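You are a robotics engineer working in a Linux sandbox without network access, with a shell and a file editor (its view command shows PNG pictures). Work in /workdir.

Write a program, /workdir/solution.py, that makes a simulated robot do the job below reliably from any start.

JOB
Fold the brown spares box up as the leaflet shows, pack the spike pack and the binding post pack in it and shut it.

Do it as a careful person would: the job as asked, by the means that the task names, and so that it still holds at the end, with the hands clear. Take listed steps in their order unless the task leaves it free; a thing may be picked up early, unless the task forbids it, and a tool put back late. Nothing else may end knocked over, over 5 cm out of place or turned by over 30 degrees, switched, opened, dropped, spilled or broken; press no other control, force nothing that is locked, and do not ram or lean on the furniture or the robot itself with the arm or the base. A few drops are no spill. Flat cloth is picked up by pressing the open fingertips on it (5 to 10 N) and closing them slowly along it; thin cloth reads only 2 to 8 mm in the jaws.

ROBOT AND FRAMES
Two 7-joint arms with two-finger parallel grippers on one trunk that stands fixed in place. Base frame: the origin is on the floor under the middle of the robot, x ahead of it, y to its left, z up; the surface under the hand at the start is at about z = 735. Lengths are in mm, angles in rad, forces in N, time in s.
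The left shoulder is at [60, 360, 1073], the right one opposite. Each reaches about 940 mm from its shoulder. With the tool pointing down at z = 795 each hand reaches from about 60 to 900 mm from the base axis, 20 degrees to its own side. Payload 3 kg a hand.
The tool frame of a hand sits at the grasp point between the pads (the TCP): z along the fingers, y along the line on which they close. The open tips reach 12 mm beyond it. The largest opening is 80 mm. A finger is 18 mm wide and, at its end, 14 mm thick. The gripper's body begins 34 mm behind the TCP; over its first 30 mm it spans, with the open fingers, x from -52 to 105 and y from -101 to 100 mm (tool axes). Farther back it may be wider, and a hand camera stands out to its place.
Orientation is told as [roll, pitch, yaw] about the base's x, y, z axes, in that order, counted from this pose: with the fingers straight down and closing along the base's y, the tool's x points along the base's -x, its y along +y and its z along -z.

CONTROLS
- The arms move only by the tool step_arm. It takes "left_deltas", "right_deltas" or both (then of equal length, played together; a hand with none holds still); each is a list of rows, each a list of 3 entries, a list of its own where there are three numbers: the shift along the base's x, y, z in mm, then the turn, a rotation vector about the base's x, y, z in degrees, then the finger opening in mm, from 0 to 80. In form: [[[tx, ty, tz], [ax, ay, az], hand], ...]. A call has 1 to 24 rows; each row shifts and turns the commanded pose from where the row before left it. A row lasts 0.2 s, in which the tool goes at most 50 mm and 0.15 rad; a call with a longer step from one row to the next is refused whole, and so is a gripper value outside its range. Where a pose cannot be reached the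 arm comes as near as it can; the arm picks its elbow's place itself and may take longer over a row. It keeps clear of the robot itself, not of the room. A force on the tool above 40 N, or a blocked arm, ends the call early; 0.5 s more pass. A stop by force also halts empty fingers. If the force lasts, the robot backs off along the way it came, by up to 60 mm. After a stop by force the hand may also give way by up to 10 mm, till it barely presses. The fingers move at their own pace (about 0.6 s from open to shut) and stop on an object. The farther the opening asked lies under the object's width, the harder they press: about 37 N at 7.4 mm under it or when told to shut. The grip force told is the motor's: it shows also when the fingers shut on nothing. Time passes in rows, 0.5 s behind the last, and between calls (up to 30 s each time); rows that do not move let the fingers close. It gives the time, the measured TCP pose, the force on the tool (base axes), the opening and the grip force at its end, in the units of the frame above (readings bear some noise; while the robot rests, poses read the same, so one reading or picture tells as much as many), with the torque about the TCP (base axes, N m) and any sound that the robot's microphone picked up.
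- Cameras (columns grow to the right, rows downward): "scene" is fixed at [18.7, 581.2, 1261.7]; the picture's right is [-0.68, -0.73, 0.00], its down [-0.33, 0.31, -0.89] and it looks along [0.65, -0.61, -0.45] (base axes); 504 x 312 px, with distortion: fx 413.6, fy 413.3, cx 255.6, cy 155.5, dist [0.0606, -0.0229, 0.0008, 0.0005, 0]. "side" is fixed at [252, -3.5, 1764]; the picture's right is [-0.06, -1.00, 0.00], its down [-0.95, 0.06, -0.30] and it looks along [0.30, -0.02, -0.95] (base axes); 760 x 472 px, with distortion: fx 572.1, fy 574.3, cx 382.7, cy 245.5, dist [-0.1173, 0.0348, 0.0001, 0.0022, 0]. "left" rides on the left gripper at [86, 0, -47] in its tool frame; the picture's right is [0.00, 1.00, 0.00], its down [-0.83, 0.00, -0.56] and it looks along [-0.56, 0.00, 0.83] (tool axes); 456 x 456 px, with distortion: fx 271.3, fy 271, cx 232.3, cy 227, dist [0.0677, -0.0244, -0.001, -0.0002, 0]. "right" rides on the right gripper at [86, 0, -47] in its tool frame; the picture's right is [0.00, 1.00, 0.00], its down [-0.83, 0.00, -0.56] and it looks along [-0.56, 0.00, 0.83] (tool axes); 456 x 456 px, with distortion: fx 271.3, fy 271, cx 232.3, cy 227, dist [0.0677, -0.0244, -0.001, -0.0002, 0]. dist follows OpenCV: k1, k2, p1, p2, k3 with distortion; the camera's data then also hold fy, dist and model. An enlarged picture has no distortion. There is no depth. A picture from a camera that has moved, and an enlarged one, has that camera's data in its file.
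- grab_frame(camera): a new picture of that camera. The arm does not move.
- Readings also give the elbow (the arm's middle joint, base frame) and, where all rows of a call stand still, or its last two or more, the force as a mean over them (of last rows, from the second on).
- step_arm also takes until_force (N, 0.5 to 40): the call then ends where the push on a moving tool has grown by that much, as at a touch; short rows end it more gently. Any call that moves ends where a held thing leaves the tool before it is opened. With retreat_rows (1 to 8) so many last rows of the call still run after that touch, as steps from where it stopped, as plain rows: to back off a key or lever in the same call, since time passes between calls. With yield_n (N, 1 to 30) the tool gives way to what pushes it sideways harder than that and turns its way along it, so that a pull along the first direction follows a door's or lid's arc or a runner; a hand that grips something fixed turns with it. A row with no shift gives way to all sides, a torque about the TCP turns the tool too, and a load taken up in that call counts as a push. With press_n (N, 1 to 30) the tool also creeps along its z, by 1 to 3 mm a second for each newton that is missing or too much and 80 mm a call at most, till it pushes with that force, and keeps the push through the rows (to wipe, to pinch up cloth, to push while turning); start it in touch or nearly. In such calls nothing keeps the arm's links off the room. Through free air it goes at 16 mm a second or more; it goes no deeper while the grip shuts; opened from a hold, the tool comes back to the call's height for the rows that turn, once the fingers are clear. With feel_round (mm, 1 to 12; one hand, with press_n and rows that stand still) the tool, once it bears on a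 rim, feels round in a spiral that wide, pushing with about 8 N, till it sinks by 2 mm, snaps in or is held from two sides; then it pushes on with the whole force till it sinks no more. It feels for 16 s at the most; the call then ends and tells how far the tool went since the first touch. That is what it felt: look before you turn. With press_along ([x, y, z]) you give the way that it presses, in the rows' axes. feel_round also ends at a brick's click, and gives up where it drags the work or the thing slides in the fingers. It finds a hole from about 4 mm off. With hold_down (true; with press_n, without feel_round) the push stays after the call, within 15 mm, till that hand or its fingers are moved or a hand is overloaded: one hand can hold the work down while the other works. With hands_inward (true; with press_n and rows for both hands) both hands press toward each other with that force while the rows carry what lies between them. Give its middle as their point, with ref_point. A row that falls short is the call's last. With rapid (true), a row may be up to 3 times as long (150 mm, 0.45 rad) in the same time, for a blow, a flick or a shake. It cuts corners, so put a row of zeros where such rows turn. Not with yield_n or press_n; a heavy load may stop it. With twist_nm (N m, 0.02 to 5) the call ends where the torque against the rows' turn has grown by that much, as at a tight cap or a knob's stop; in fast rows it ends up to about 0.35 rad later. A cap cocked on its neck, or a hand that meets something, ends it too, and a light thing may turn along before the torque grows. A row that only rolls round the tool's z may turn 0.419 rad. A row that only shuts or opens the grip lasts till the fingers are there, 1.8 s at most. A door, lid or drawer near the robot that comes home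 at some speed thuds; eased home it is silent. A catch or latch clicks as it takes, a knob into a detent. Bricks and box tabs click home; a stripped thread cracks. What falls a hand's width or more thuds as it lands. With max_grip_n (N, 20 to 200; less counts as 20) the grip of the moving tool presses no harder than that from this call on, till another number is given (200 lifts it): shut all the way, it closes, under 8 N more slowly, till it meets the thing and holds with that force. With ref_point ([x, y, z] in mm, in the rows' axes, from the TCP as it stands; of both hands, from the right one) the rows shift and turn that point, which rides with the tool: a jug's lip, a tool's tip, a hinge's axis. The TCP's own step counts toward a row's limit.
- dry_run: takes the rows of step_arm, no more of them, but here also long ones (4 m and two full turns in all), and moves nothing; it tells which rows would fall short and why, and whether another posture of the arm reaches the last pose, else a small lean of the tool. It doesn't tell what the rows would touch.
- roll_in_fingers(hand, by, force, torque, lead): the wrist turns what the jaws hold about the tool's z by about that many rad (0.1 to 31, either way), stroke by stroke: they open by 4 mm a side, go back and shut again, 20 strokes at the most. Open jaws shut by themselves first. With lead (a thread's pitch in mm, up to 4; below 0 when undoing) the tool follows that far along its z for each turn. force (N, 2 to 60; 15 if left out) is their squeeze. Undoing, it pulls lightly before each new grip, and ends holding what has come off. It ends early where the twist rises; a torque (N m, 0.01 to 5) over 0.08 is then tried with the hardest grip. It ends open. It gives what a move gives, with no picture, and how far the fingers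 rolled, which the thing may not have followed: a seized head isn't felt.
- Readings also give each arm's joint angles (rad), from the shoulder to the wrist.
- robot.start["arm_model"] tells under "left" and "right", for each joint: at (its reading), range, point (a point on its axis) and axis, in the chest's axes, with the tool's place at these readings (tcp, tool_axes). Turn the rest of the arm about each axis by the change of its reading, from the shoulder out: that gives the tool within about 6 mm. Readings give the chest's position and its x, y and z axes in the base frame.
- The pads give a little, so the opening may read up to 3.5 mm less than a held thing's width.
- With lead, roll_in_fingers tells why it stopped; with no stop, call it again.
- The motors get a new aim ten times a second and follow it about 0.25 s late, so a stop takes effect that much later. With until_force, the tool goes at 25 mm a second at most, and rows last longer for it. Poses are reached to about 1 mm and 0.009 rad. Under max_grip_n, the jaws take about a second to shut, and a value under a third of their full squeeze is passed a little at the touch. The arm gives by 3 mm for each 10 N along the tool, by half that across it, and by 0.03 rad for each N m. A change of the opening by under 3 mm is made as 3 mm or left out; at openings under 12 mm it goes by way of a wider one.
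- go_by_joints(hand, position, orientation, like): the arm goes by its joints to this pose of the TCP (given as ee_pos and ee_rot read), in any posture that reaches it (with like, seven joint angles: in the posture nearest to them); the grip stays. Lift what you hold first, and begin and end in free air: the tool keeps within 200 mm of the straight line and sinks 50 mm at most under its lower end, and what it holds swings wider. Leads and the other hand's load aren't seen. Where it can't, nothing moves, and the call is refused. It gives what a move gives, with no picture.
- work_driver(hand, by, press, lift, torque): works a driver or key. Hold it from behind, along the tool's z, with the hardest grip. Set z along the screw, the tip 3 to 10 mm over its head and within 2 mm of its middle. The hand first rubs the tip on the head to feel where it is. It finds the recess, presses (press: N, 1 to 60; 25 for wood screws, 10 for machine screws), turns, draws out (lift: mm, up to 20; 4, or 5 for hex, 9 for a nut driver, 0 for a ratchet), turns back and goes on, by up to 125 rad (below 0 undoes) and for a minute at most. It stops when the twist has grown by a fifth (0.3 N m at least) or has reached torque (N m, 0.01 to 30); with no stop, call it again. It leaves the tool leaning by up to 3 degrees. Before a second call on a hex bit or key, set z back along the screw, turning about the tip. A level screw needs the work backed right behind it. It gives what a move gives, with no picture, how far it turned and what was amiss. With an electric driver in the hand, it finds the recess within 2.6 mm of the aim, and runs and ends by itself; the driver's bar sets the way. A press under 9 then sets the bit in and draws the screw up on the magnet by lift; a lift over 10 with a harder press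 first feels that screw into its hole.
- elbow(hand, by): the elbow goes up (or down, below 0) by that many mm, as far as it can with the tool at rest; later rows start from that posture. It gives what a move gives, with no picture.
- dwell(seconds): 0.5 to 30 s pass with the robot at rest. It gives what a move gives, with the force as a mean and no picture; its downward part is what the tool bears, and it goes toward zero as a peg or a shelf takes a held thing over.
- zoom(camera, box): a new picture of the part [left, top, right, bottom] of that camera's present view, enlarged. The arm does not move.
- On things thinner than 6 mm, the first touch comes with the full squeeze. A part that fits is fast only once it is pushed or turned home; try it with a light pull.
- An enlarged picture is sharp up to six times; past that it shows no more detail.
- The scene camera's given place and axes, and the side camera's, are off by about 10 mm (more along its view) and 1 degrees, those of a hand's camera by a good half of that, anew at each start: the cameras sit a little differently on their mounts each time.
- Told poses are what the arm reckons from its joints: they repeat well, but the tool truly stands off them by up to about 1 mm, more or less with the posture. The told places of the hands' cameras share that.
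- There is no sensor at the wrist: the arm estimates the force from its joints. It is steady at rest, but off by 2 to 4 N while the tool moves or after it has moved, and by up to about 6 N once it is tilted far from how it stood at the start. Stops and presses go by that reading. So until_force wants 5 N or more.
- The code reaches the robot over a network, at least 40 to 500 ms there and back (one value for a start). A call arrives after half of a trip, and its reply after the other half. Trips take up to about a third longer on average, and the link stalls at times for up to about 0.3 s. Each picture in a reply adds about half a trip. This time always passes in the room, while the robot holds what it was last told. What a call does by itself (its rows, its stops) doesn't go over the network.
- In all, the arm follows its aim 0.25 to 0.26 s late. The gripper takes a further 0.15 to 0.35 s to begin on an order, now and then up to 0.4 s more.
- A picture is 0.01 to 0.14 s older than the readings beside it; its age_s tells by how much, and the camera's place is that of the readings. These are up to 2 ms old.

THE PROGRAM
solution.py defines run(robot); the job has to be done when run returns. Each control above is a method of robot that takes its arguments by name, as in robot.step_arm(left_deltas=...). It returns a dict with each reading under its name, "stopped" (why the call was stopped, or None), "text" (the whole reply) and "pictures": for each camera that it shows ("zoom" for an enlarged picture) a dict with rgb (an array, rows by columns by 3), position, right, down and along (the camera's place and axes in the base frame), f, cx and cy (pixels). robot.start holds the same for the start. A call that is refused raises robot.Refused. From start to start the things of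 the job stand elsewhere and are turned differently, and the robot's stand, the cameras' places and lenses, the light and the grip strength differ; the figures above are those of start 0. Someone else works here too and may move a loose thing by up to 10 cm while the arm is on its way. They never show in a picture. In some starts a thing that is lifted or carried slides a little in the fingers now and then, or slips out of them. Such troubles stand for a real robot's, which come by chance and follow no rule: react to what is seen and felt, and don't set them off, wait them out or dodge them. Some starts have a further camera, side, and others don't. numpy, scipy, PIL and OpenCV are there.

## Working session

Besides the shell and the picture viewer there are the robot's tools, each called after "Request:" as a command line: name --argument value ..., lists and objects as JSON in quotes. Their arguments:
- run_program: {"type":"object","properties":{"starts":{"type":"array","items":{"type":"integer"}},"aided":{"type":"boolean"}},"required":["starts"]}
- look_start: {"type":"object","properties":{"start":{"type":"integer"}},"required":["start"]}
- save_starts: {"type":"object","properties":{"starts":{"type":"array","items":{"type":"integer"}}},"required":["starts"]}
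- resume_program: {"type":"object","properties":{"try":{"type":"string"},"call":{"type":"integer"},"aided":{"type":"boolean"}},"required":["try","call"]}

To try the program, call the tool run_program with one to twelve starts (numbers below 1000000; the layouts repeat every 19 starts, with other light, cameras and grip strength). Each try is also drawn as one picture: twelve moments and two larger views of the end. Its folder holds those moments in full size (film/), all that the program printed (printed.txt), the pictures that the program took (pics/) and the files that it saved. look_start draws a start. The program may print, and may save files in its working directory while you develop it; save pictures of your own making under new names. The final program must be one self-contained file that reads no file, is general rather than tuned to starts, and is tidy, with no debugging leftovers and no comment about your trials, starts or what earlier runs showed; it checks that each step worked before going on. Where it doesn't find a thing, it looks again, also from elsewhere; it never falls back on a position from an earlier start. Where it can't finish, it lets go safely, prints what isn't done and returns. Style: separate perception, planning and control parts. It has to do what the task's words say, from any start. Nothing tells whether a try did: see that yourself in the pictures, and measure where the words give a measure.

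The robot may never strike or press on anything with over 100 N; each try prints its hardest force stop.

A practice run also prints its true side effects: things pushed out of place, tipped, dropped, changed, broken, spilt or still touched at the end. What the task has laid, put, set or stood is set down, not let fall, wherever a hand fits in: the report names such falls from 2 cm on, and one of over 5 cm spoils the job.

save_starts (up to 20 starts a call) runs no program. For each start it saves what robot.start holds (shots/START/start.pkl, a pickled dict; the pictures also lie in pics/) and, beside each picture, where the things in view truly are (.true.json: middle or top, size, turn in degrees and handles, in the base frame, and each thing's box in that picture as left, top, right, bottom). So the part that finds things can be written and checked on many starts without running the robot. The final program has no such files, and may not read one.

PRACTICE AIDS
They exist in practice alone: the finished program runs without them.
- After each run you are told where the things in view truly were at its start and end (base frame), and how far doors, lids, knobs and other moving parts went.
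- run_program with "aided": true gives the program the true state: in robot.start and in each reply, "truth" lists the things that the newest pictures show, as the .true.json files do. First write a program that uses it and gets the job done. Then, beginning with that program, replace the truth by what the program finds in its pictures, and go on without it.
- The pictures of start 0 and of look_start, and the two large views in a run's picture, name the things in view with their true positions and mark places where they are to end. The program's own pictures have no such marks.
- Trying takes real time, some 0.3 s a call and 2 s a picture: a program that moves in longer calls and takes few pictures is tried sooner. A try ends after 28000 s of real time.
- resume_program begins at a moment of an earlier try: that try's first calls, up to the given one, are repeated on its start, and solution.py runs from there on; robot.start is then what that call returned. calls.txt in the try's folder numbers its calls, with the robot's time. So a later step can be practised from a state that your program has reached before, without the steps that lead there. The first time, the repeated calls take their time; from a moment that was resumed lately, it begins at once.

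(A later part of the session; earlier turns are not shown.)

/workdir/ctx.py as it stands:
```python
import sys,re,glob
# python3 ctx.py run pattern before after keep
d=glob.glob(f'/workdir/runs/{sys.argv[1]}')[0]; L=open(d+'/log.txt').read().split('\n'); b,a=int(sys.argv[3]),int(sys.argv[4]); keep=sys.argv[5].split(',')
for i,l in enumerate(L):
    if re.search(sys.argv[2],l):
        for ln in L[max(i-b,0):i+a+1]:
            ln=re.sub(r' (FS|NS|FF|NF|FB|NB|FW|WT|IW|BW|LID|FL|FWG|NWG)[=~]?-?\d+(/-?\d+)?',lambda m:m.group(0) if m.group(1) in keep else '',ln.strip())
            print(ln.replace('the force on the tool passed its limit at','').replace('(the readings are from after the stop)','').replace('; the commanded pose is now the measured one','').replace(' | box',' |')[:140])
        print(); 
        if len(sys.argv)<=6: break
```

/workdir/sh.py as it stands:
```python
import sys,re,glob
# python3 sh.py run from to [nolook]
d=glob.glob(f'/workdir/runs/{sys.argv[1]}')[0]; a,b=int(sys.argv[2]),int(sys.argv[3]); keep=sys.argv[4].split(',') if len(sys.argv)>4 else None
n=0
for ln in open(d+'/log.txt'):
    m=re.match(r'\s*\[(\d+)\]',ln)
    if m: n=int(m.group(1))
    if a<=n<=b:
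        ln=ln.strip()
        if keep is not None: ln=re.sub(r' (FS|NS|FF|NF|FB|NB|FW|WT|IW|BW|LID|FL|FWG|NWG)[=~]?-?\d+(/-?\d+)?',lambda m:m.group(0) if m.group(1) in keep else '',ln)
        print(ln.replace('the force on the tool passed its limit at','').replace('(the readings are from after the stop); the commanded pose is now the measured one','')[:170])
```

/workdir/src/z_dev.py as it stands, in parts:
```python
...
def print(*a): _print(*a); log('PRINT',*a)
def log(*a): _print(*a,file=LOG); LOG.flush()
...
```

Request:
run_program --starts '[1,2,3,5]' --aided true

```text
start 1: the program ran to its end; ended at 1031 s after 481 calls; force stops 2, the hardest at 40 N; side effects: none; picture: runs/067_start1/film.png
truly, at the start (base frame, mm): brown spares box middle [686.0, -162.0, 736.0], turned 163.0 degrees; spike pack middle [844.0, 124.0, 746.0], turned -135.0 degrees; brown spares box inside top [685.0, -163.0, 738.0], turned 163.0 degrees; binding post pack middle [633.0, 112.0, 746.0], turned 3.0 degrees; brown spares box back wall middle [652.0, -269.0, 736.0], turned to -0.0 degrees (shut 90.0, open 0.0); oak diffuser block middle [680.0, 395.0, 760.0], turned -85.0 degrees; brown spares box right back ear middle [541.0, -234.0, 736.0], turned to 0.0 degrees (shut 90.0, open 0.0); brown spares box right side middle [574.0, -127.0, 736.0], turned to 0.0 degrees (shut 90.0, open 0.0); brown spares box lid middle [620.0, -371.0, 736.0], turned to 0.0 degrees (shut 90.0, open 0.0); brown spares box left back ear middle [764.0, -303.0, 736.0], turned to 0.0 degrees (shut 90.0, open 0.0); brown spares box right lid wing middle [517.0, -343.0, 736.0], turned to 0.0 degrees (shut 90.0, open 0.0); cherry diffuser block middle [805.0, 395.0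, 775.0], turned -86.0 degrees; brown spares box left side middle [797.0, -197.0, 736.0], turned to 0.0 degrees (shut 90.0, open 0.0); oak diffuser block middle [680.0, 475.0, 780.0], turned -90.0 degrees; brown spares box left lid wing middle [721.0, -406.0, 736.0], turned to 0.0 degrees (shut 90.0, open 0.0); brown spares box right front ear middle [607.0, -20.0, 736.0], turned to -0.0 degrees (shut 90.0, open 0.0)
truly, at the end (base frame, mm): brown spares box middle [606.0, -108.0, 736.0], turned 166.0 degrees; spike pack middle [567.0, -135.0, 749.0], turned 76.0 degrees; brown spares box inside top [605.0, -110.0, 738.0], turned 166.0 degrees; binding post pack middle [637.0, -112.0, 749.0], turned -103.0 degrees; brown spares box right front ear middle [565.0, -12.0, 762.0], turned to 89.6 degrees (shut 90.0, open 0.0); brown spares box wall top middle [626.0, -27.0, 788.0], turned to 88.6 degrees (shut 90.0, open 0.0); brown spares box right side middle [517.0, -86.0, 762.0], turned to 89.9 degrees (shut 90.0, open 0.0); brown spares box front wall middle [627.0, -24.0, 762.0], turned to 89.4 degrees (shut 90.0, open 0.0); brown spares box inner wall middle [625.0, -31.0, 763.0], turned to 90.6 degrees (shut 90.0, open 0.0); brown spares box right lid wing middle [504.0, -163.0, 853.0], turned to 95.1 degrees (shut 90.0, open 0.0); brown spares box lid flap middle [590.0, -170.0, 950.0], turned to 23.9 degrees (shut 90.0, open 0.0); brown spares box left front ear middle [686.0, -42.0, 762.0], turned to 89.6 degrees (shut 90.0, open 0.0); brown spares box right back ear middle [524.0, -175.0, 762.0], turned to 87.2 degrees (shut 90.0, open 0.0); brown spares box lid middle [582.0, -203.0, 855.0], turned to 53.7 degrees (shut 90.0, open 0.0); brown spares box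 left side middle [695.0, -130.0, 762.0], turned to 89.1 degrees (shut 90.0, open 0.0); brown spares box back wall middle [581.0, -208.0, 756.0], turned to 51.1 degrees (shut 90.0, open 0.0)
truly, parts that move: brown spares box back wall turns from 90 (shut) to 0 (open) degrees: -0 at the start, -1.5 to 90.5 on the way, 51.1 at the end; brown spares box right back ear turns from 90 (shut) to 0 (open) degrees: 0 at the start, -71 to 146.7 on the way, 87.2 at the end; brown spares box right side turns from 90 (shut) to 0 (open) degrees: 0 at the start, -0.3 to 160.1 on the way, 89.9 at the end; brown spares box lid turns from 90 (shut) to 0 (open) degrees: 0 at the start, -0.6 to 89.1 on the way, 53.7 at the end; brown spares box left back ear turns from 90 (shut) to 0 (open) degrees: 0 at the start, -31 to 145.6 on the way, 86.5 at the end; brown spares box right lid wing turns from 90 (shut) to 0 (open) degrees: 0 at the start, 0 to 165 on the way, 95.1 at the end; brown spares box left side turns from 90 (shut) to 0 (open) degrees: 0 at the start, 0 to 149 on the way, 89.1 at the end; brown spares box left lid wing turns from 90 (shut) to 0 (open) degrees: 0 at the start, 0 to 165.1 on the way, 94.3 at the end
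folding the far side: stopped in row 14 (left hand): the force on the tool passed its limit at 40 N (the readings are from after the stop); the commanded pose is now the measured one
shutting the lid: stopped in row 19 (right hand): the force on the tool passed its limit at 40 N (the readings are from after the stop); the commanded pose is now the measured one
shutting the lid: stopped in row 6 (left hand): the force on the tool changed by as much as was asked; the commanded pose now lies on the row's line, as far along as the tool got
shutting the lid: stopped in row 6 (left hand): the force on the tool changed by as much as was asked; the commanded pose now lies on the row's line, as far along as the tool got
shutting the lid: stopped in row 6 (left hand): the force on the tool changed by as much as was asked; the commanded pose now lies on the row's line, as far along as the tool got
shutting the lid: stopped in row 6 (left hand): the force on the tool changed by as much as was asked; the commanded pose now lies on the row's line, as far along as the tool got
shutting the lid: stopped in row 6 (left hand): the force on the tool changed by as much as was asked; the commanded pose now lies on the row's line, as far along as the tool got
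FAILED in 9 shut the lid: shutting the lid: no success in 6 tries

start 2: the program ran to its end; ended at 958 s after 453 calls; force stops 1, the hardest at 40 N; side effects: none; picture: runs/067_start2/film.png
truly, at the start (base frame, mm): brown spares box middle [517.0, -8.0, 736.0], turned 140.0 degrees; spike pack middle [630.0, 215.0, 746.0], turned -90.0 degrees; brown spares box inside top [516.0, -10.0, 738.0], turned 140.0 degrees; binding post pack middle [467.0, 288.0, 746.0], turned -109.0 degrees; brown spares box left back ear middle [535.0, -169.0, 736.0], turned to 0.0 degrees (shut 90.0, open 0.0); brown spares box left side middle [607.0, -83.0, 736.0], turned to -0.0 degrees (shut 90.0, open 0.0); brown spares box back wall middle [445.0, -95.0, 736.0], turned to -0.0 degrees (shut 90.0, open 0.0); brown spares box left lid wing middle [457.0, -248.0, 736.0], turned to 0.0 degrees (shut 90.0, open 0.0); brown spares box lid middle [377.0, -177.0, 736.0], turned to -0.0 degrees (shut 90.0, open 0.0); oak diffuser block middle [530.0, 495.0, 760.0], turned -85.0 degrees; brown spares box right front ear middle [498.0, 153.0, 736.0], turned to -0.0 degrees (shut 90.0, open 0.0); cherry diffuser block middle [655.0, 495.0, 775.0], turned -86.0 degrees; brown spares box left front ear middle [679.0, 4.0, 736.0], turned to -0.0 degrees (shut 90.0, open 0.0); brown spares box right back ear middle [355.0, -20.0, 736.0], turned to 0.0 degrees (shut 90.0, open 0.0); brown spares box front wall middle [588.0, 78.0, 736.0], turned to -0.0 degrees (shut 90.0, open 0.0); oak diffuser block middle [530.0, 575.0, 780.0], turned -90.0 degrees
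truly, at the end (base frame, mm): brown spares box middle [536.0, 0.0, 736.0], turned 175.0 degrees; spike pack middle [501.0, -33.0, 749.0], turned -95.0 degrees; brown spares box inside top [536.0, -1.0, 738.0], turned 175.0 degrees; binding post pack middle [568.0, 18.0, 749.0], turned -95.0 degrees; brown spares box right front ear middle [482.0, 89.0, 762.0], turned to 89.6 degrees (shut 90.0, open 0.0); brown spares box wall top middle [544.0, 84.0, 788.0], turned to 87.1 degrees (shut 90.0, open 0.0); brown spares box right side middle [445.0, 9.0, 762.0], turned to 90.1 degrees (shut 90.0, open 0.0); brown spares box right lid wing middle [450.0, 4.0, 765.0], turned to 94.6 degrees (shut 90.0, open 0.0); brown spares box front wall middle [544.0, 87.0, 762.0], turned to 89.4 degrees (shut 90.0, open 0.0); brown spares box inner wall middle [544.0, 80.0, 763.0], turned to 92.1 degrees (shut 90.0, open 0.0); brown spares box lid flap middle [543.0, 75.0, 761.0], turned to 85.4 degrees (shut 90.0, open 0.0); brown spares box lid middle [535.0, -7.0, 785.0], turned to 94.3 degrees (shut 90.0, open 0.0); brown spares box left front ear middle [606.0, 78.0, 762.0], turned to 89.6 degrees (shut 90.0, open 0.0); brown spares box right back ear middle [465.0, -77.0, 762.0], turned to 89.5 degrees (shut 90.0, open 0.0); brown spares box back wall middle [527.0, -87.0, 762.0], turned to 87.7 degrees (shut 90.0, open 0.0); brown spares box left lid wing middle [620.0, -12.0, 765.0], turned to 96.8 degrees (shut 90.0, open 0.0)
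truly, parts that move: brown spares box left back ear turns from 90 (shut) to 0 (open) degrees: 0 at the start, -51.4 to 145.1 on the way, 89.5 at the end; brown spares box left side turns from 90 (shut) to 0 (open) degrees: -0 at the start, -0 to 154.6 on the way, 89.7 at the end; brown spares box back wall turns from 90 (shut) to 0 (open) degrees: -0 at the start, -1.2 to 90.5 on the way, 87.7 at the end; brown spares box left lid wing turns from 90 (shut) to 0 (open) degrees: 0 at the start, 0 to 163.8 on the way, 96.8 at the end; brown spares box lid turns from 90 (shut) to 0 (open) degrees: -0 at the start, -0.5 to 94.3 on the way, 94.3 at the end; brown spares box right front ear turns from 90 (shut) to 0 (open) degrees: -0 at the start, -68.2 to 145.2 on the way, 89.6 at the end; brown spares box left front ear turns from 90 (shut) to 0 (open) degrees: -0 at the start, -51 to 144.7 on the way, 89.6 at the end; brown spares box right back ear turns from 90 (shut) to 0 (open) degrees: 0 at the start, -68.6 to 144.7 on the way, 89.5 at the end
folding the far side: stopped in row 11 (left hand): the force on the tool passed its limit at 40 N (the readings are from after the stop); the commanded pose is now the measured one
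DONE 952.4

start 3: the program ran to its end; ended at 756 s after 371 calls; force stops 0; side effects: none; picture: runs/067_start3/film.png
truly, at the start (base frame, mm): brown spares box middle [588.0, -169.0, 736.0], turned -178.0 degrees; spike pack middle [704.0, 99.0, 746.0], turned -17.0 degrees; brown spares box inside top [588.0, -170.0, 738.0], turned -178.0 degrees; binding post pack middle [493.0, 144.0, 746.0], turned 16.0 degrees; brown spares box right back ear middle [476.0, -285.0, 736.0], turned to 0.0 degrees (shut 90.0, open 0.0); brown spares box back wall middle [593.0, -281.0, 736.0], turned to -0.0 degrees (shut 90.0, open 0.0); brown spares box right lid wing middle [490.0, -395.0, 736.0], turned to 0.0 degrees (shut 90.0, open 0.0); brown spares box right side middle [471.0, -173.0, 736.0], turned to 0.0 degrees (shut 90.0, open 0.0); brown spares box lid middle [597.0, -388.0, 736.0], turned to 0.0 degrees (shut 90.0, open 0.0); brown spares box inner wall middle [582.0, 1.0, 736.0], turned to -0.0 degrees (shut 90.0, open 0.0); brown spares box left back ear middle [710.0, -276.0, 736.0], turned to 0.0 degrees (shut 90.0, open 0.0); brown spares box lid flap middle [601.0, -490.0, 736.0], turned to 0.0 degrees (shut 90.0, open 0.0); brown spares box wall top middle [583.0, -28.0, 736.0], turned to -0.0 degrees (shut 90.0, open 0.0); brown spares box left lid wing middle [704.0, -387.0, 736.0], turned to 0.0 degrees (shut 90.0, open 0.0); brown spares box right front ear middle [467.0, -61.0, 736.0], turned to -0.0 degrees (shut 90.0, open 0.0); brown spares box left side middle [705.0, -164.0, 736.0], turned to 0.0 degrees (shut 90.0, open 0.0)
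truly, at the end (base frame, mm): brown spares box middle [530.0, -88.0, 736.0], turned 179.0 degrees; spike pack middle [498.0, -123.0, 749.0], turned -91.0 degrees; brown spares box inside top [530.0, -90.0, 738.0], turned 179.0 degrees; binding post pack middle [561.0, -65.0, 749.0], turned -91.0 degrees; brown spares box right front ear middle [470.0, -3.0, 762.0], turned to 89.6 degrees (shut 90.0, open 0.0); brown spares box wall top middle [532.0, -4.0, 788.0], turned to 88.0 degrees (shut 90.0, open 0.0); brown spares box right side middle [439.0, -86.0, 762.0], turned to 89.7 degrees (shut 90.0, open 0.0); brown spares box right lid wing middle [445.0, -89.0, 765.0], turned to 94.3 degrees (shut 90.0, open 0.0); brown spares box front wall middle [532.0, -1.0, 762.0], turned to 89.4 degrees (shut 90.0, open 0.0); brown spares box inner wall middle [532.0, -8.0, 763.0], turned to 91.2 degrees (shut 90.0, open 0.0); brown spares box lid flap middle [532.0, -12.0, 761.0], turned to 88.1 degrees (shut 90.0, open 0.0); brown spares box lid middle [530.0, -93.0, 785.0], turned to 92.1 degrees (shut 90.0, open 0.0); brown spares box left front ear middle [594.0, -6.0, 762.0], turned to 89.6 degrees (shut 90.0, open 0.0); brown spares box right back ear middle [466.0, -170.0, 762.0], turned to 89.6 degrees (shut 90.0, open 0.0); brown spares box back wall middle [529.0, -175.0, 762.0], turned to 89.9 degrees (shut 90.0, open 0.0); brown spares box left lid wing middle [616.0, -92.0, 765.0], turned to 94.4 degrees (shut 90.0, open 0.0)
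truly, parts that move: brown spares box right back ear turns from 90 (shut) to 0 (open) degrees: 0 at the start, -72 to 145.1 on the way, 89.6 at the end; brown spares box back wall turns from 90 (shut) to 0 (open) degrees: -0 at the start, -1.3 to 90.5 on the way, 89.9 at the end; brown spares box right lid wing turns from 90 (shut) to 0 (open) degrees: 0 at the start, 0 to 166 on the way, 94.3 at the end; brown spares box right side turns from 90 (shut) to 0 (open) degrees: 0 at the start, 0 to 160.4 on the way, 89.7 at the end; brown spares box lid turns from 90 (shut) to 0 (open) degrees: 0 at the start, -0.4 to 92.1 on the way, 92.1 at the end; brown spares box inner wall turns from 90 (shut) to 0 (open) degrees: -0 at the start, -0.4 to 109.8 on the way, 91.2 at the end; brown spares box left back ear turns from 90 (shut) to 0 (open) degrees: 0 at the start, -33.5 to 143.7 on the way, 89.6 at the end; brown spares box lid flap turns from 90 (shut) to 0 (open) degrees: 0 at the start, 0 to 113.6 on the way, 88.1 at the end
DONE 750.6

start 5: the program ran to its end; ended at 767 s after 404 calls; force stops 0; side effects: none; picture: runs/067_start5/film.png
truly, at the start (base frame, mm): brown spares box middle [476.0, -204.0, 736.0], turned -170.0 degrees; spike pack middle [511.0, 76.0, 746.0], turned 121.0 degrees; brown spares box inside top [476.0, -205.0, 738.0], turned -170.0 degrees; binding post pack middle [389.0, 77.0, 746.0], turned 69.0 degrees; brown spares box back wall middle [496.0, -314.0, 736.0], turned to -0.0 degrees (shut 90.0, open 0.0); brown spares box lid middle [515.0, -419.0, 736.0], turned to 0.0 degrees (shut 90.0, open 0.0); brown spares box left back ear middle [611.0, -293.0, 736.0], turned to 0.0 degrees (shut 90.0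, open 0.0); brown spares box left lid wing middle [621.0, -403.0, 736.0], turned to 0.0 degrees (shut 90.0, open 0.0); cherry diffuser block middle [605.0, 395.0, 775.0], turned -86.0 degrees; brown spares box right back ear middle [381.0, -335.0, 736.0], turned to 0.0 degrees (shut 90.0, open 0.0); brown spares box right lid wing middle [411.0, -442.0, 736.0], turned to 0.0 degrees (shut 90.0, open 0.0); oak diffuser block middle [480.0, 395.0, 760.0], turned -85.0 degrees; brown spares box left side middle [591.0, -183.0, 736.0], turned to 0.0 degrees (shut 90.0, open 0.0); brown spares box lid flap middle [534.0, -520.0, 736.0], turned to 0.0 degrees (shut 90.0, open 0.0); brown spares box inner wall middle [445.0, -37.0, 736.0], turned to -0.0 degrees (shut 90.0, open 0.0); brown spares box left front ear middle [571.0, -72.0, 736.0], turned to -0.0 degrees (shut 90.0, open 0.0)
truly, at the end (base frame, mm): brown spares box middle [492.0, -132.0, 736.0], turned 179.0 degrees; spike pack middle [460.0, -167.0, 749.0], turned 90.0 degrees; brown spares box inside top [491.0, -133.0, 738.0], turned 179.0 degrees; binding post pack middle [523.0, -112.0, 749.0], turned 90.0 degrees; brown spares box right front ear middle [430.0, -48.0, 762.0], turned to 89.6 degrees (shut 90.0, open 0.0); brown spares box wall top middle [492.0, -48.0, 788.0], turned to 85.6 degrees (shut 90.0, open 0.0); brown spares box right side middle [400.0, -131.0, 762.0], turned to 89.7 degrees (shut 90.0, open 0.0); brown spares box right lid wing middle [405.0, -135.0, 764.0], turned to 92.6 degrees (shut 90.0, open 0.0); brown spares box front wall middle [492.0, -45.0, 762.0], turned to 89.5 degrees (shut 90.0, open 0.0); brown spares box inner wall middle [492.0, -52.0, 763.0], turned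 to 93.5 degrees (shut 90.0, open 0.0); brown spares box lid flap middle [492.0, -57.0, 760.0], turned to 85.1 degrees (shut 90.0, open 0.0); brown spares box lid middle [491.0, -139.0, 784.0], turned to 94.6 degrees (shut 90.0, open 0.0); brown spares box left front ear middle [555.0, -49.0, 762.0], turned to 89.6 degrees (shut 90.0, open 0.0); brown spares box right back ear middle [427.0, -214.0, 762.0], turned to 89.5 degrees (shut 90.0, open 0.0); brown spares box back wall middle [491.0, -219.0, 762.0], turned to 87.7 degrees (shut 90.0, open 0.0); brown spares box left lid wing middle [576.0, -137.0, 764.0], turned to 96.1 degrees (shut 90.0, open 0.0)
truly, parts that move: brown spares box back wall turns from 90 (shut) to 0 (open) degrees: -0 at the start, -1.1 to 90.5 on the way, 87.7 at the end; brown spares box lid turns from 90 (shut) to 0 (open) degrees: 0 at the start, -0.4 to 94.6 on the way, 94.6 at the end; brown spares box left back ear turns from 90 (shut) to 0 (open) degrees: 0 at the start, -45.4 to 144.3 on the way, 89.5 at the end; brown spares box left lid wing turns from 90 (shut) to 0 (open) degrees: 0 at the start, 0 to 163.1 on the way, 96.1 at the end; brown spares box right back ear turns from 90 (shut) to 0 (open) degrees: 0 at the start, -73.4 to 146 on the way, 89.5 at the end; brown spares box right lid wing turns from 90 (shut) to 0 (open) degrees: 0 at the start, 0 to 166.4 on the way, 92.6 at the end; brown spares box left side turns from 90 (shut) to 0 (open) degrees: 0 at the start, 0 to 152.9 on the way, 89.7 at the end; brown spares box lid flap turns from 90 (shut) to 0 (open) degrees: 0 at the start, 0 to 108 on the way, 85.1 at the end
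creasing the far wing: stopped in row 5 (right hand): the arm was blocked; the commanded pose is now the measured one
DONE 762.3
```

View /workdir/runs/067_start3/film.png

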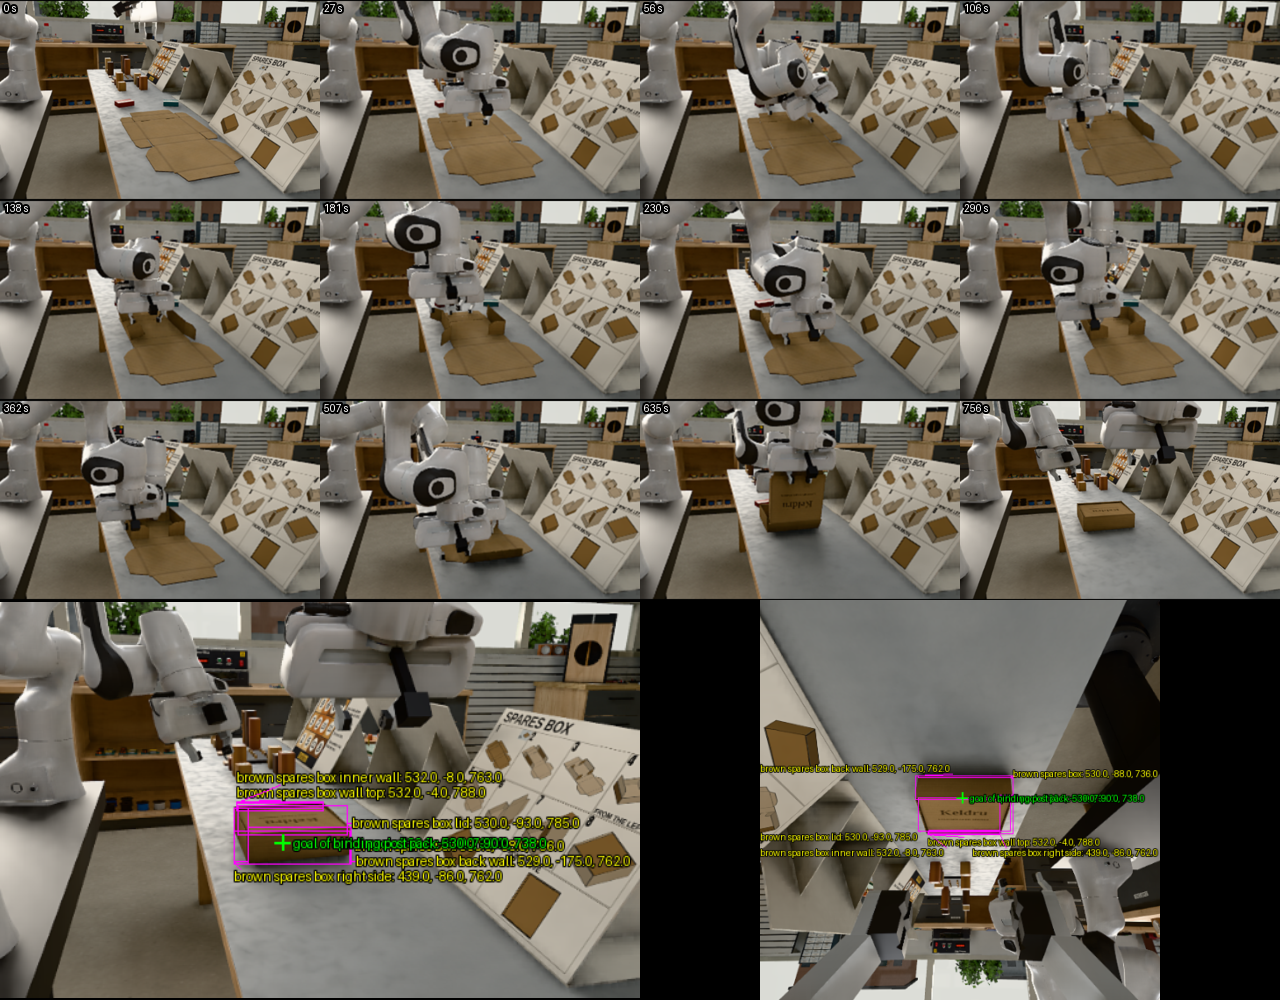

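```bash
cd /workdir; python3 - <<'E'
import re
L=open('/workdir/runs/067_start1/log.txt').read()
print(re.findall(r'==== \d.*',L))
E
n=$(grep "==== 9" runs/067_start1/log.txt | awk '{print $NF}'); python3 sh.py 067_start1 $n $((n+40)) BW,LID,FL,FWG,NWG | cut -c1-150
```

```text
['==== 0 find the blank call 0', '==== 1 lay the blank square call 12', '==== 2 fold the sides up call 73', '==== 3 fold the ears in call 131', '==== 4 roll the front wall over and lock its tabs call 190', '==== 5 crease the flap call 257', '==== 6 crease the wings call 290', '==== 7 raise the back wall call 338', '==== 8 pack the two packs call 366', '==== 9 shut the lid call 398']
[398] LOOK l at 636 -15 -0.3 err 0.1 1.3 -0.0 q 0.93 BW33/35 LID15/15 FL54/56 FWG93/94 NWG92/95
pack 398 bindi [667.   6. -89.] miss 1.8 ([668.0, 5.0, 749.0], -90.0)
pack 398 spike [605. -50.  89.] miss 2.0 ([605.0, -50.0, 749.0], -90.0)
[398] end of step at 636 -15 -0.3 err 0.1 1.3 -0.0 q  BW33/35 LID15/15 FL54/56 FWG93/94 NWG92/95
==== 9 shut the lid call 398
[399] 890s L(0,80,129.9) F-3,-0,-1 w40 g0 | BW=35 LID~15 FL=56 FWG~94 NWG=95 | box 636 -16 -0.2
[400] LOOK l at 637 -14 -0.3 err 0.2 1.5 -0.0 q 1.00 BW33/35 LID15/15 FL54/56 FWG93/94 NWG92/95
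[401] 893s L(1,81,66.2) F-2,1,-1 w40 g0 | BW=35 LID=15 FL=56 FWG~94 NWG~95 | box 636 -16 -0.2
[402] 894s L(1,82,56.4) F-2,1,4 w40 g0 | BW=35 LID=15 FL=56 FWG~94 NWG~95 | box 636 -16 -0.2
[403] 897s R(0,-309,77.4) F-0,-2,1 w40 g0 | BW~35 LID=15 FL=56 FWG=94 NWG=95 | box 636 -16 -0.2
[404] 904s R(-2,-150,186.0) F0,-1,0 w40 g0 | BW=60 LID=18 FL=56 FWG=94 NWG=95 | box 636 -16 -0.2
[405] 907s R(-2,-32,140.5) F1,-2,1 w40 g0 | BW=90 LID=35 FL=56 FWG=94 NWG=95 | box 637 -16 -0.2
[406] 908s L(-0,82,89.2) F-2,1,-2 w40 g0 | BW=90 LID=35 FL=56 FWG=94 NWG=95 | box 636 -15 -0.2
[407] 910s L(0,159,167.1) F-3,0,-1 w40 g0 | BW=90 LID=35 FL=56 FWG=94 NWG=95 | box 636 -15 -0.2
[408] LOOK l at 636 -14 -0.1 err 0.3 1.0 0.0 q 0.92 BW90/90 LID34/35 FL54/56 FWG94/94 NWG92/95
[409] 913s R(-1,-6,106.9) F-2,-2,2 w40 g0 | BW=90 LID=58 FL=56 FWG=94 NWG=95 | box 636 -14 0.0
[410] 914s R(-1,1,91.3) F-0,-1,2 w40 g0 | BW=90 LID=67 FL=56 FWG=94 NWG=95 | box 636 -10 0.5
[411] 918s R(20,-9,80.9) F1,1,3 w71 g0 | BW=86 LID=80 FL=55 FWG=94 NWG=95 | box 616 -25 -6.8
[412] 920s R(19,-8,72.2) F0,6,16 w69 g0 | BW=87 LID=89 FL=34 FWG=94 NWG=95 | box 619 -66 -8.1
[413] LOOK l at 619 -64 -8.1 err 0.6 1.2 0.0 q 0.86 BW88/87 LID72/89 FL52/34 FWG94/94 NWG93/95
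[414] 925s R(19,-7,75.8) F-0,0,10 w70 g0 | BW=89 LID=89 FL=16 FWG=94 NWG=95 | box 603 -105 -13.1
!! stopped in row 19 (right hand):  40 N 
PRINT shutting the lid: stopped in row 19 (right hand):  40 N 
[415] 926s R(19,-8,106.4) F0,-1,-0 w72 g0 | BW=84 LID=66 FL=22 FWG=94 NWG=95 | box 603 -105 -12.9
[416] 928s R(19,-8,111.7) F-0,-1,-0 w72 g0 | BW=84 LID=65 FL=22 FWG=94 NWG=95 | box 603 -105 -12.9
[417] 930s R(19,-8,271.3) F-0,0,-1 w72 g0 | BW=53 LID=55 FL=24 FWG=94 NWG=95 | box 603 -105 -12.9
[418] 933s R(38,-326,270.5) F0,1,1 w40 g0 | BW~53 LID=55 FL=24 FWG=94 NWG=95 | box 603 -105 -13.0
[419] 935s L(-133,142,149.7) F-2,1,-0 w80 g0 | BW~53 LID=55 FL=24 FWG=94 NWG=95 | box 603 -105 -13.0
[420] LOOK l at 603 -104 -12.7 err 0.2 0.7 0.4 q 0.33 0.71 BW52/53 LID53/55 FL41/24 FWG94/94 NWG94/95
pack 420 bindi [ 654. -116.  -28.] miss 5.6 ([639.0, -90.0, 749.0], 77.0)
pack 420 spike [ 569. -137.   87.] miss 4.1 ([565.0, -132.0, 749.0], 77.0)
[421] 938s L(24,84,110.5) F-3,0,-0 w44 g0 | BW~53 LID=55 FL=24 FWG=94 NWG=95 | box 603 -105 -13.0
[422] LOOK l at 605 -104 -12.8 err 2.3 0.3 0.2 q 0.95 BW52/53 LID53/55 FL41/24 FWG94/94 NWG94/95
[423] 940s L(26,85,61.8) F-3,1,-0 w44 g0 | BW=53 LID=55 FL~24 FWG=94 NWG~95 | box 603 -105 -13.0
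[424] 942s L(25,84,25.5) F-3,1,0 w44 g0 | BW=52 LID=55 FL~24 FWG=94 NWG~95 | box 604 -105 -13.1
!! stopped in row 6 (left hand): the force on the tool changed by as much as was asked; the commanded pose now lies on the row's line, as far along as
PRINT shutting the lid: stopped in row 6 (left hand): the force on the tool changed by as much as was asked; the commanded pose now lies on the row's 
[425] 945s L(25,84,25.5) F-3,2,2 w68 g0 | BW=52 LID=55 FL~24 FWG=94 NWG~95 | box 604 -105 -13.1
[426] 946s L(25,85,89.3) F-2,1,-2 w68 g0 | BW~52 LID=55 FL=24 FWG=94 NWG=95 | box 604 -105 -13.1
[427] 947s L(24,85,109.6) F-1,-0,-1 w68 g0 | BW~52 LID=55 FL=24 FWG=94 NWG=95 | box 604 -105 -13.1
[428] 948s L(24,85,110.0) F-1,0,-1 w68 g0 | BW~52 LID=55 FL=24 FWG=94 NWG=95 | box 604 -105 -13.1
[429] 950s R(38,-325,271.3) F0,-1,-0 w40 g0 | BW~52 LID=55 FL=24 FWG=94 NWG=95 | box 604 -105 -13.1
[430] 951s R(3,-369,269.3) F-0,-1,-0 w40 g0 | BW~52 LID=55 FL=24 FWG=94 NWG=95 | box 604 -105 -13.1
[431] 953s L(-130,110,151.1) F-2,1,-1 w80 g0 | BW=52 LID=55 FL=24 FWG~94 NWG=95 | box 604 -105 -13.1
[432] LOOK l at 603 -104 -12.9 err -0.6 1.6 0.2 q 0.72 0.74 BW51/52 LID56/55 FL28/24 FWG96/94 NWG95/95
pack 432 bindi [ 650. -111.   -9.] miss 3.7 ([638.0, -100.0, 749.0], 77.0)
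pack 432 spike [ 569. -136.   85.] miss 3.6 ([566.0, -132.0, 749.0], 77.0)
[433] 956s L(23,84,110.1) F-3,-0,-1 w44 g0 | BW~52 LID=55 FL=24 FWG=94 NWG=95 | box 604 -105 -13.1
[434] LOOK l at 605 -105 -13.0 err 0.7 0.5 0.1 q 0.98 BW51/52 LID56/55 FL28/24 FWG96/94 NWG95/95
[435] 958s L(24,85,61.7) F-1,0,-0 w44 g0 | BW=52 LID=55 FL~24 FWG=94 NWG~95 | box 604 -105 -13.1
[436] 961s L(24,84,25.4) F-2,1,0 w44 g0 | BW=52 LID=55 FL~24 FWG=94 NWG~95 | box 605 -106 -13.3
!! stopped in row 6 (left hand): the force on the tool changed by as much as was asked; the commanded pose now lies on the row's line, as far along as
PRINT shutting the lid: stopped in row 6 (left hand): the force on the tool changed by as much as was asked; the commanded pose now lies on the row's 
[437] 963s L(24,85,25.5) F-1,0,2 w68 g0 | BW=52 LID=54 FL~24 FWG=94 NWG~95 | box 604 -107 -13.5
[438] 965s L(23,85,88.9) F-3,-0,-1 w68 g0 | BW~52 LID=54 FL=24 FWG=94 NWG=95 | box 604 -107 -13.5
```

```bash
cd /workdir && python3 ctx.py 067_start1 "PRINT folding" 8 4 FS,NS; python3 ctx.py 067_start2 "PRINT folding" 8 3 FS,NS;  python3 ctx.py 067_start5 "PRINT creas" 8 3 FWG; for s in 2 3 5; do n=$(grep "==== 9" runs/067_start$s/log.txt | awk '{print $NF}'); python3 sh.py 067_start$s $((n+10)) $((n+30)) BW,LID,FL | cut -c1-110; echo; done
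```

```text
[78] 134s R(118,20,99.9) F0,-1,1 w65 g0 |  | 629 -95 1.1
[79] LOOK r at 630 -91 1.0 err 0.9 3.7 -0.1 q 0.93
[80] 137s R(118,24,9.7) F-0,-0,-0 w62 g0 |  | 629 -95 1.1
[81] 139s R(113,23,2.6) F3,-1,3 w62 g0 |  | 629 -95 1.1
[82] 140s R(113,24,2.7) F11,-0,15 w61 g0 |  | 629 -95 1.0
[83] 142s R(112,23,2.7) F11,-0,15 w61 g9 |  | 629 -95 1.0
[84] 146s R(115,25,17.7) F-0,-1,0 w52 g0 | FS=9 | 622 -94 -0.3
!! stopped in row 14 (left hand):  40 N 
PRINT folding the far side: stopped in row 14 (left hand):  40 N 
[85] 147s R(115,24,109.6) F-1,-2,-0 w52 g0 | FS=9 | 622 -94 -0.3
[86] 148s R(115,24,111.2) F-2,-2,-0 w52 g0 | FS=9 | 622 -94 -0.3
[87] 151s L(3,164,3.6) F-1,1,3 w79 g0 | FS=9 | 621 -94 -0.2
[88] 153s L(2,164,89.6) F-0,1,-1 w79 g0 | FS=9 | 621 -94 -0.2

[68] 105s R(117,19,100.1) F-2,0,1 w65 g0 |  | 538 -14 -0.6
[69] LOOK r at 538 -13 -0.9 err -0.7 1.0 -0.3 q 0.95
[70] 107s R(116,21,9.1) F-1,1,-0 w62 g0 |  | 538 -14 -0.6
[71] 109s R(111,20,1.6) F1,0,-0 w62 g0 |  | 538 -14 -0.6
[72] 111s R(111,20,1.3) F8,-0,13 w62 g0 |  | 538 -14 -0.6
[73] 117s R(111,20,1.3) F8,-0,14 w62 g10 |  | 538 -14 -0.6
[74] 120s R(113,20,13.2) F-1,2,0 w54 g0 | FS=5 | 534 -13 -1.6
!! stopped in row 11 (left hand):  40 N 
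PRINT folding the far side: stopped in row 11 (left hand):  40 N 
[75] 122s R(113,20,110.0) F-3,3,1 w51 g0 | FS=5 | 534 -13 -1.6
[76] 123s R(114,20,110.6) F-2,2,0 w51 g0 | FS=5 | 534 -13 -1.6
[77] 125s L(2,161,4.1) F-1,-0,3 w80 g0 | FS=5 | 534 -13 -1.6

[273] 540s R(-107,-262,110.2) F-1,-0,0 w49 g0 | | 489 -136 1.0
[274] 542s R(-4,-310,149.6) F-2,-1,0 w79 g0 | | 489 -136 1.0
[275] LOOK r at 490 -136 1.1 err 0.7 -0.3 0.1 q 0.81 0.81
[276] 543s R(1,-310,150.2) F-1,-1,1 w79 g0 | | 489 -136 1.0
[277] 544s R(110,-262,99.8) F-1,-2,0 w60 g0 | | 489 -136 1.0
[278] LOOK r at 489 -137 1.2 err 0.1 -0.5 0.2 q 0.91
[279] 547s R(107,-263,19.9) F-1,-1,-0 w56 g0 | | 489 -136 1.1
!! stopped in row 5 (right hand): the arm was blocked
PRINT creasing the far wing: stopped in row 5 (right hand): the arm was blocked
[280] 548s R(108,-263,109.5) F-0,-2,-0 w56 g0 | | 489 -136 1.1
[281] 549s R(108,-263,110.8) F-1,-2,0 w56 g0 | | 489 -136 1.1
[282] 550s L(1,-135,5.1) F-2,1,0 w80 g0 | | 489 -136 1.1

[431] LOOK l at 539 -12 -3.7 err -0.2 -0.2 -0.4 q 1.00 BW90/90 LID34/34 FL55/55
[432] 922s R(-0,-7,107.2) F-1,-2,2 w40 g0 | BW=90 LID=57 FL=55 | box 539 -11 -3.4
[433] 924s R(0,1,91.1) F-2,-1,3 w40 g0 | BW=90 LID=66 FL=55 | box 539 -7 -3.7
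[434] 927s R(4,-34,80.1) F-1,-0,3 w72 g1 | BW=90 LID=65 FL=55 | box 537 0 -5.1
[435] 929s R(5,-76,63.4) F-3,2,3 w72 g1 | BW=87 LID=68 FL=55 | box 537 -0 -5.1
[436] LOOK l at 536 -1 -5.6 err -0.6 -0.4 -0.4 q 0.93 BW85/87 LID70/68 FL53/55
[437] 932s R(2,-65,60.7) F-2,-2,-0 w72 g0 | BW=90 LID=65 FL=55 | box 535 6 -5.2
[438] 934s L(2,115,67.2) F-2,1,-2 w40 g0 | BW=90 LID=65 FL=55 | box 535 6 -5.2
[439] 937s L(3,79,59.3) F-2,6,1 w40 g1 | BW=85 LID=70 FL=92 | box 536 6 -5.2
[440] 939s R(2,-64,62.5) F-4,-3,7 w72 g0 | BW=88 LID=69 FL=100 | box 536 6 -5.2
[441] 940s R(2,-63,59.9) F-4,-3,9 w72 g1 | BW=89 LID=73 FL=108 | box 536 6 -5.2
[442] 941s R(1,-57,54.4) F-2,-4,1 w72 g0 | BW=87 LID=84 FL=99 | box 536 1 -5.2
[443] 943s L(2,99,62.3) F-0,-0,0 w40 g0 | BW=87 LID=84 FL=92 | box 536 -0 -5.2
[444] 944s R(1,-55,52.4) F-2,-1,2 w72 g0 | BW=87 LID=87 FL=91 | box 536 0 -5.2
[445] 945s R(1,-56,49.0) F-3,0,2 w72 g0 | BW=88 LID=92 FL=88 | box 536 0 -5.2
[446] 946s R(1,-54,47.4) F-3,-0,2 w72 g0 | BW=88 LID=94 FL=85 | box 536 0 -5.2
[447] 948s L(2,138,128.4) F-1,0,-1 w40 g0 | BW=88 LID=94 FL=85 | box 536 0 -5.2
[448] 949s R(0,-61,55.3) F-3,2,-0 w72 g0 | BW=88 LID=94 FL=85 | box 536 0 -5.2
[449] 950s R(0,-61,153.0) F-3,1,2 w72 g0 | BW=88 LID=94 FL=85 | box 536 0 -5.2
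[450] 952s L(-129,111,149.4) F-1,1,0 w80 g0 | BW=88 LID=94 FL~85 | box 536 0 -5.2
[451] LOOK l at 536 -1 -5.7 err 0.2 -1.0 -0.5 q 1.00 1.00 BW87/88 LID93/94 FL61/85
[451] end of step at 536 -1 -5.7 err 0.2 -1.0 -0.5 q  BW87/88 LID93/94 FL61/85
PRINT DONE 952.4

[349] LOOK l at 537 -104 -0.2 err 0.4 0.5 -0.0 q 0.99 BW90/90 LID34/34 FL56/56
[350] 724s R(1,-7,107.1) F-0,-1,-0 w40 g0 | BW=90 LID=57 FL=56 | box 537 -104 -0.2
[351] 725s R(0,2,91.0) F-0,-0,0 w40 g0 | BW=90 LID=67 FL=56 | box 537 -101 -0.2
[352] 728s R(6,-32,80.5) F-1,-0,-1 w72 g0 | BW=90 LID=66 FL=56 | box 532 -95 -1.2
[353] 730s R(7,-74,63.1) F1,1,2 w72 g0 | BW=87 LID=69 FL=56 | box 532 -95 -1.2
[354] LOOK l at 532 -95 -1.1 err -0.1 -0.2 0.1 q 0.86 BW85/87 LID70/69 FL51/56
[355] 732s R(3,-66,61.3) F-1,-2,-0 w72 g0 | BW=90 LID=64 FL=56 | box 530 -89 -1.0
[356] 734s L(2,114,67.8) F3,-1,-1 w40 g0 | BW=90 LID=64 FL=56 | box 530 -89 -1.0
[357] 737s L(3,77,60.5) F2,6,-2 w40 g0 | BW=87 LID=68 FL=98 | box 530 -89 -1.0
[358] 738s R(3,-65,62.6) F-1,-3,8 w72 g1 | BW=90 LID=66 FL=105 | box 530 -89 -1.0
[359] 739s R(2,-64,61.3) F-2,-2,8 w72 g0 | BW=90 LID=69 FL=111 | box 531 -88 -1.0
[360] 740s R(3,-63,57.6) F-3,-5,9 w72 g0 | BW=90 LID=76 FL=114 | box 530 -89 -1.0
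[361] 742s L(2,92,63.2) F2,-3,-0 w40 g0 | BW=89 LID=80 FL=95 | box 530 -88 -1.0
[362] 743s R(2,-62,52.7) F-1,-2,2 w72 g0 | BW=90 LID=84 FL=94 | box 530 -88 -1.0
[363] 744s R(2,-62,49.8) F-1,-0,2 w72 g0 | BW=90 LID=89 FL=91 | box 530 -88 -1.0
[364] 745s R(2,-62,48.2) F-1,0,4 w72 g0 | BW=90 LID=92 FL=88 | box 530 -88 -1.0
[365] 746s L(2,132,129.3) F2,-2,-2 w40 g0 | BW=90 LID=92 FL=88 | box 530 -88 -1.1
[366] 747s R(2,-69,55.4) F-0,1,-0 w72 g0 | BW=90 LID=92 FL=88 | box 530 -88 -1.1
[367] 748s R(0,-67,154.0) F-1,0,-0 w72 g0 | BW=90 LID=92 FL=88 | box 530 -88 -1.0
[368] 751s L(-128,104,150.2) F3,-0,-2 w80 g0 | BW=90 LID=92 FL~88 | box 530 -88 -1.1
[369] LOOK l at 531 -87 -1.0 err 0.1 1.1 0.1 q 1.00 1.00 BW91/90 LID89/92 FL71/88
[369] end of step at 531 -87 -1.0 err 0.1 1.1 0.1 q  BW91/90 LID89/92 FL71/88
PRINT DONE 750.6

[382] LOOK l at 491 -138 0.5 err 1.2 -0.1 0.1 q 0.98 BW90/90 LID34/34 FL55/55
[383] 736s R(1,-8,106.9) F-1,-1,3 w40 g0 | BW=90 LID=58 FL=55 | box 490 -137 0.6
[384] 738s R(2,1,91.3) F-1,-2,2 w40 g0 | BW=90 LID=67 FL=55 | box 489 -134 0.6
[385] 741s R(0,-29,80.6) F-1,-2,1 w72 g0 | BW=90 LID=66 FL=54 | box 491 -132 -0.7
[386] 743s R(1,-70,63.5) F-1,-0,3 w72 g1 | BW=86 LID=71 FL=54 | box 491 -132 -0.7
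[387] LOOK l at 492 -133 -0.7 err 1.0 -0.8 0.1 q 0.95 BW86/86 LID71/71 FL55/54
[388] 744s R(1,-62,61.3) F-2,-3,2 w72 g0 | BW=90 LID=66 FL=54 | box 491 -130 -0.7
[389] 746s L(0,118,68.0) F-2,0,-1 w40 g0 | BW=90 LID=66 FL=54 | box 491 -130 -0.8
[390] 749s L(3,82,58.6) F-1,7,-0 w40 g0 | BW=89 LID=66 FL=95 | box 491 -130 -0.8
[391] 750s R(1,-62,62.3) F-3,-6,9 w72 g0 | BW=90 LID=67 FL=101 | box 492 -130 -0.8
[392] 751s R(1,-61,57.6) F0,-3,3 w72 g0 | BW=89 LID=76 FL=108 | box 492 -129 -0.8
[393] 752s R(0,-56,54.5) F-1,-3,3 w72 g0 | BW=87 LID=85 FL=95 | box 492 -133 -0.8
[394] 753s L(1,98,62.5) F-2,-0,-1 w40 g0 | BW=87 LID=85 FL=92 | box 492 -132 -0.8
[395] 754s R(0,-56,52.6) F-1,-1,5 w72 g0 | BW=87 LID=88 FL=91 | box 492 -132 -0.8
[396] 755s R(1,-55,49.4) F-1,0,2 w72 g0 | BW=88 LID=92 FL=87 | box 492 -132 -0.6
[397] 756s R(1,-56,48.0) F-1,-1,4 w72 g0 | BW=88 LID=95 FL=85 | box 492 -132 -0.6
[398] 758s L(2,139,127.8) F-2,2,0 w40 g0 | BW=88 LID=95 FL=85 | box 492 -132 -0.6
[399] 759s R(1,-62,55.2) F-1,0,0 w72 g0 | BW=88 LID=95 FL=85 | box 492 -132 -0.6
[400] 761s R(1,-61,154.2) F-1,-1,0 w72 g0 | BW=88 LID=95 FL=85 | box 492 -132 -0.6
[401] 762s L(-130,110,150.4) F-2,2,-1 w80 g0 | BW=88 LID=95 FL~85 | box 492 -132 -0.6
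[402] LOOK l at 493 -133 -0.6 err 1.6 -0.9 -0.0 q 1.00 1.00 BW88/88 LID91/95 FL65/85
[402] end of step at 493 -133 -0.6 err 1.6 -0.9 -0.0 q  BW88/88 LID91/95 FL65/85
PRINT DONE 762.3
```

```bash
cd /workdir && ls runs/067_start5 runs/067_start5/film | head -40; sed -n 277,281p runs/067_start5/calls.txt | cut -c1-400; python3 sh.py 067_start5 284 300 FWG | cut -c1-120; grep -c . runs/067_start5/printed.txt
```

```text
runs/067_start5:
calls.txt
film
film.png
log.txt
meta.pkl
pics
printed.txt
solution.py
state1.pkl
state2.pkl
state3.pkl
state4.pkl
state5.pkl
state6.pkl
state7.pkl
state8.pkl
state9.pkl

runs/067_start5/film:
00_0s.png
01_37s.png
02_63s.png
03_101s.png
04_131s.png
05_194s.png
06_242s.png
07_336s.png
08_420s.png
09_581s.png
10_682s.png
11_767s.png
277 544.4 s step_arm
278 544.4 s grab_frame
279 546.6 s step_arm
280 547.9 s step_arm
281 548.7 s step_arm
[284] 552s L(1,-136,77.6) F-2,1,-1 w80 g0 | | box 489 -136 1.1
!! left hand out of reach, approached as far as the arm can: row 1 (row 1: the arm would meet the other arm; short by 16
[285] 553s L(1,-136,77.6) F-2,0,-1 w80 g0 | | box 489 -136 1.1
!! left hand out of reach, approached as far as the arm can: row 1 (row 1: the arm would meet the other arm; short by 16
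[286] 555s R(1,-311,150.0) F-1,-1,0 w79 g0 | | box 489 -136 1.1
[287] LOOK r at 490 -137 1.0 err 1.4 -1.0 -0.1 q 0.89 0.89 FWG-0/0
[288] 556s R(2,-311,149.9) F-1,-1,0 w79 g0 | | box 489 -136 1.1
[289] 557s L(0,-135,90.8) F-1,1,-1 w80 g0 | | box 489 -136 1.1
[290] 557s L(1,-135,103.9) F-1,1,-1 w80 g0 | | box 489 -136 1.1
[291] LOOK l at 490 -136 1.0 err 1.6 -0.6 -0.0 q 0.98 FWG-0/0
[292] 559s L(1,-135,12.9) F-2,1,-1 w80 g0 | | box 489 -136 1.1
[293] 562s L(1,-133,4.7) F-5,6,23 w79 g0 | | box 489 -136 1.1
[294] 564s R(108,-262,100.6) F-2,-1,0 w56 g0 | | box 489 -136 1.1
[295] LOOK r at 489 -137 1.3 err -0.2 -0.6 0.2 q 0.92 FWG-1/0
[296] 566s R(108,-262,9.1) F-0,-2,1 w56 g0 | | box 489 -136 1.1
[297] 568s R(102,-262,2.6) F2,-2,4 w56 g0 | | box 489 -136 1.2
[298] 569s R(102,-262,2.4) F8,-0,19 w56 g0 | | box 489 -136 1.2
[299] 570s R(102,-262,2.4) F8,-1,19 w56 g15 | | box 489 -136 1.1
[300] 574s R(98,-262,16.9) F10,-1,14 w52 g8 | FWG=35 | box 489 -136 1.0
2
```

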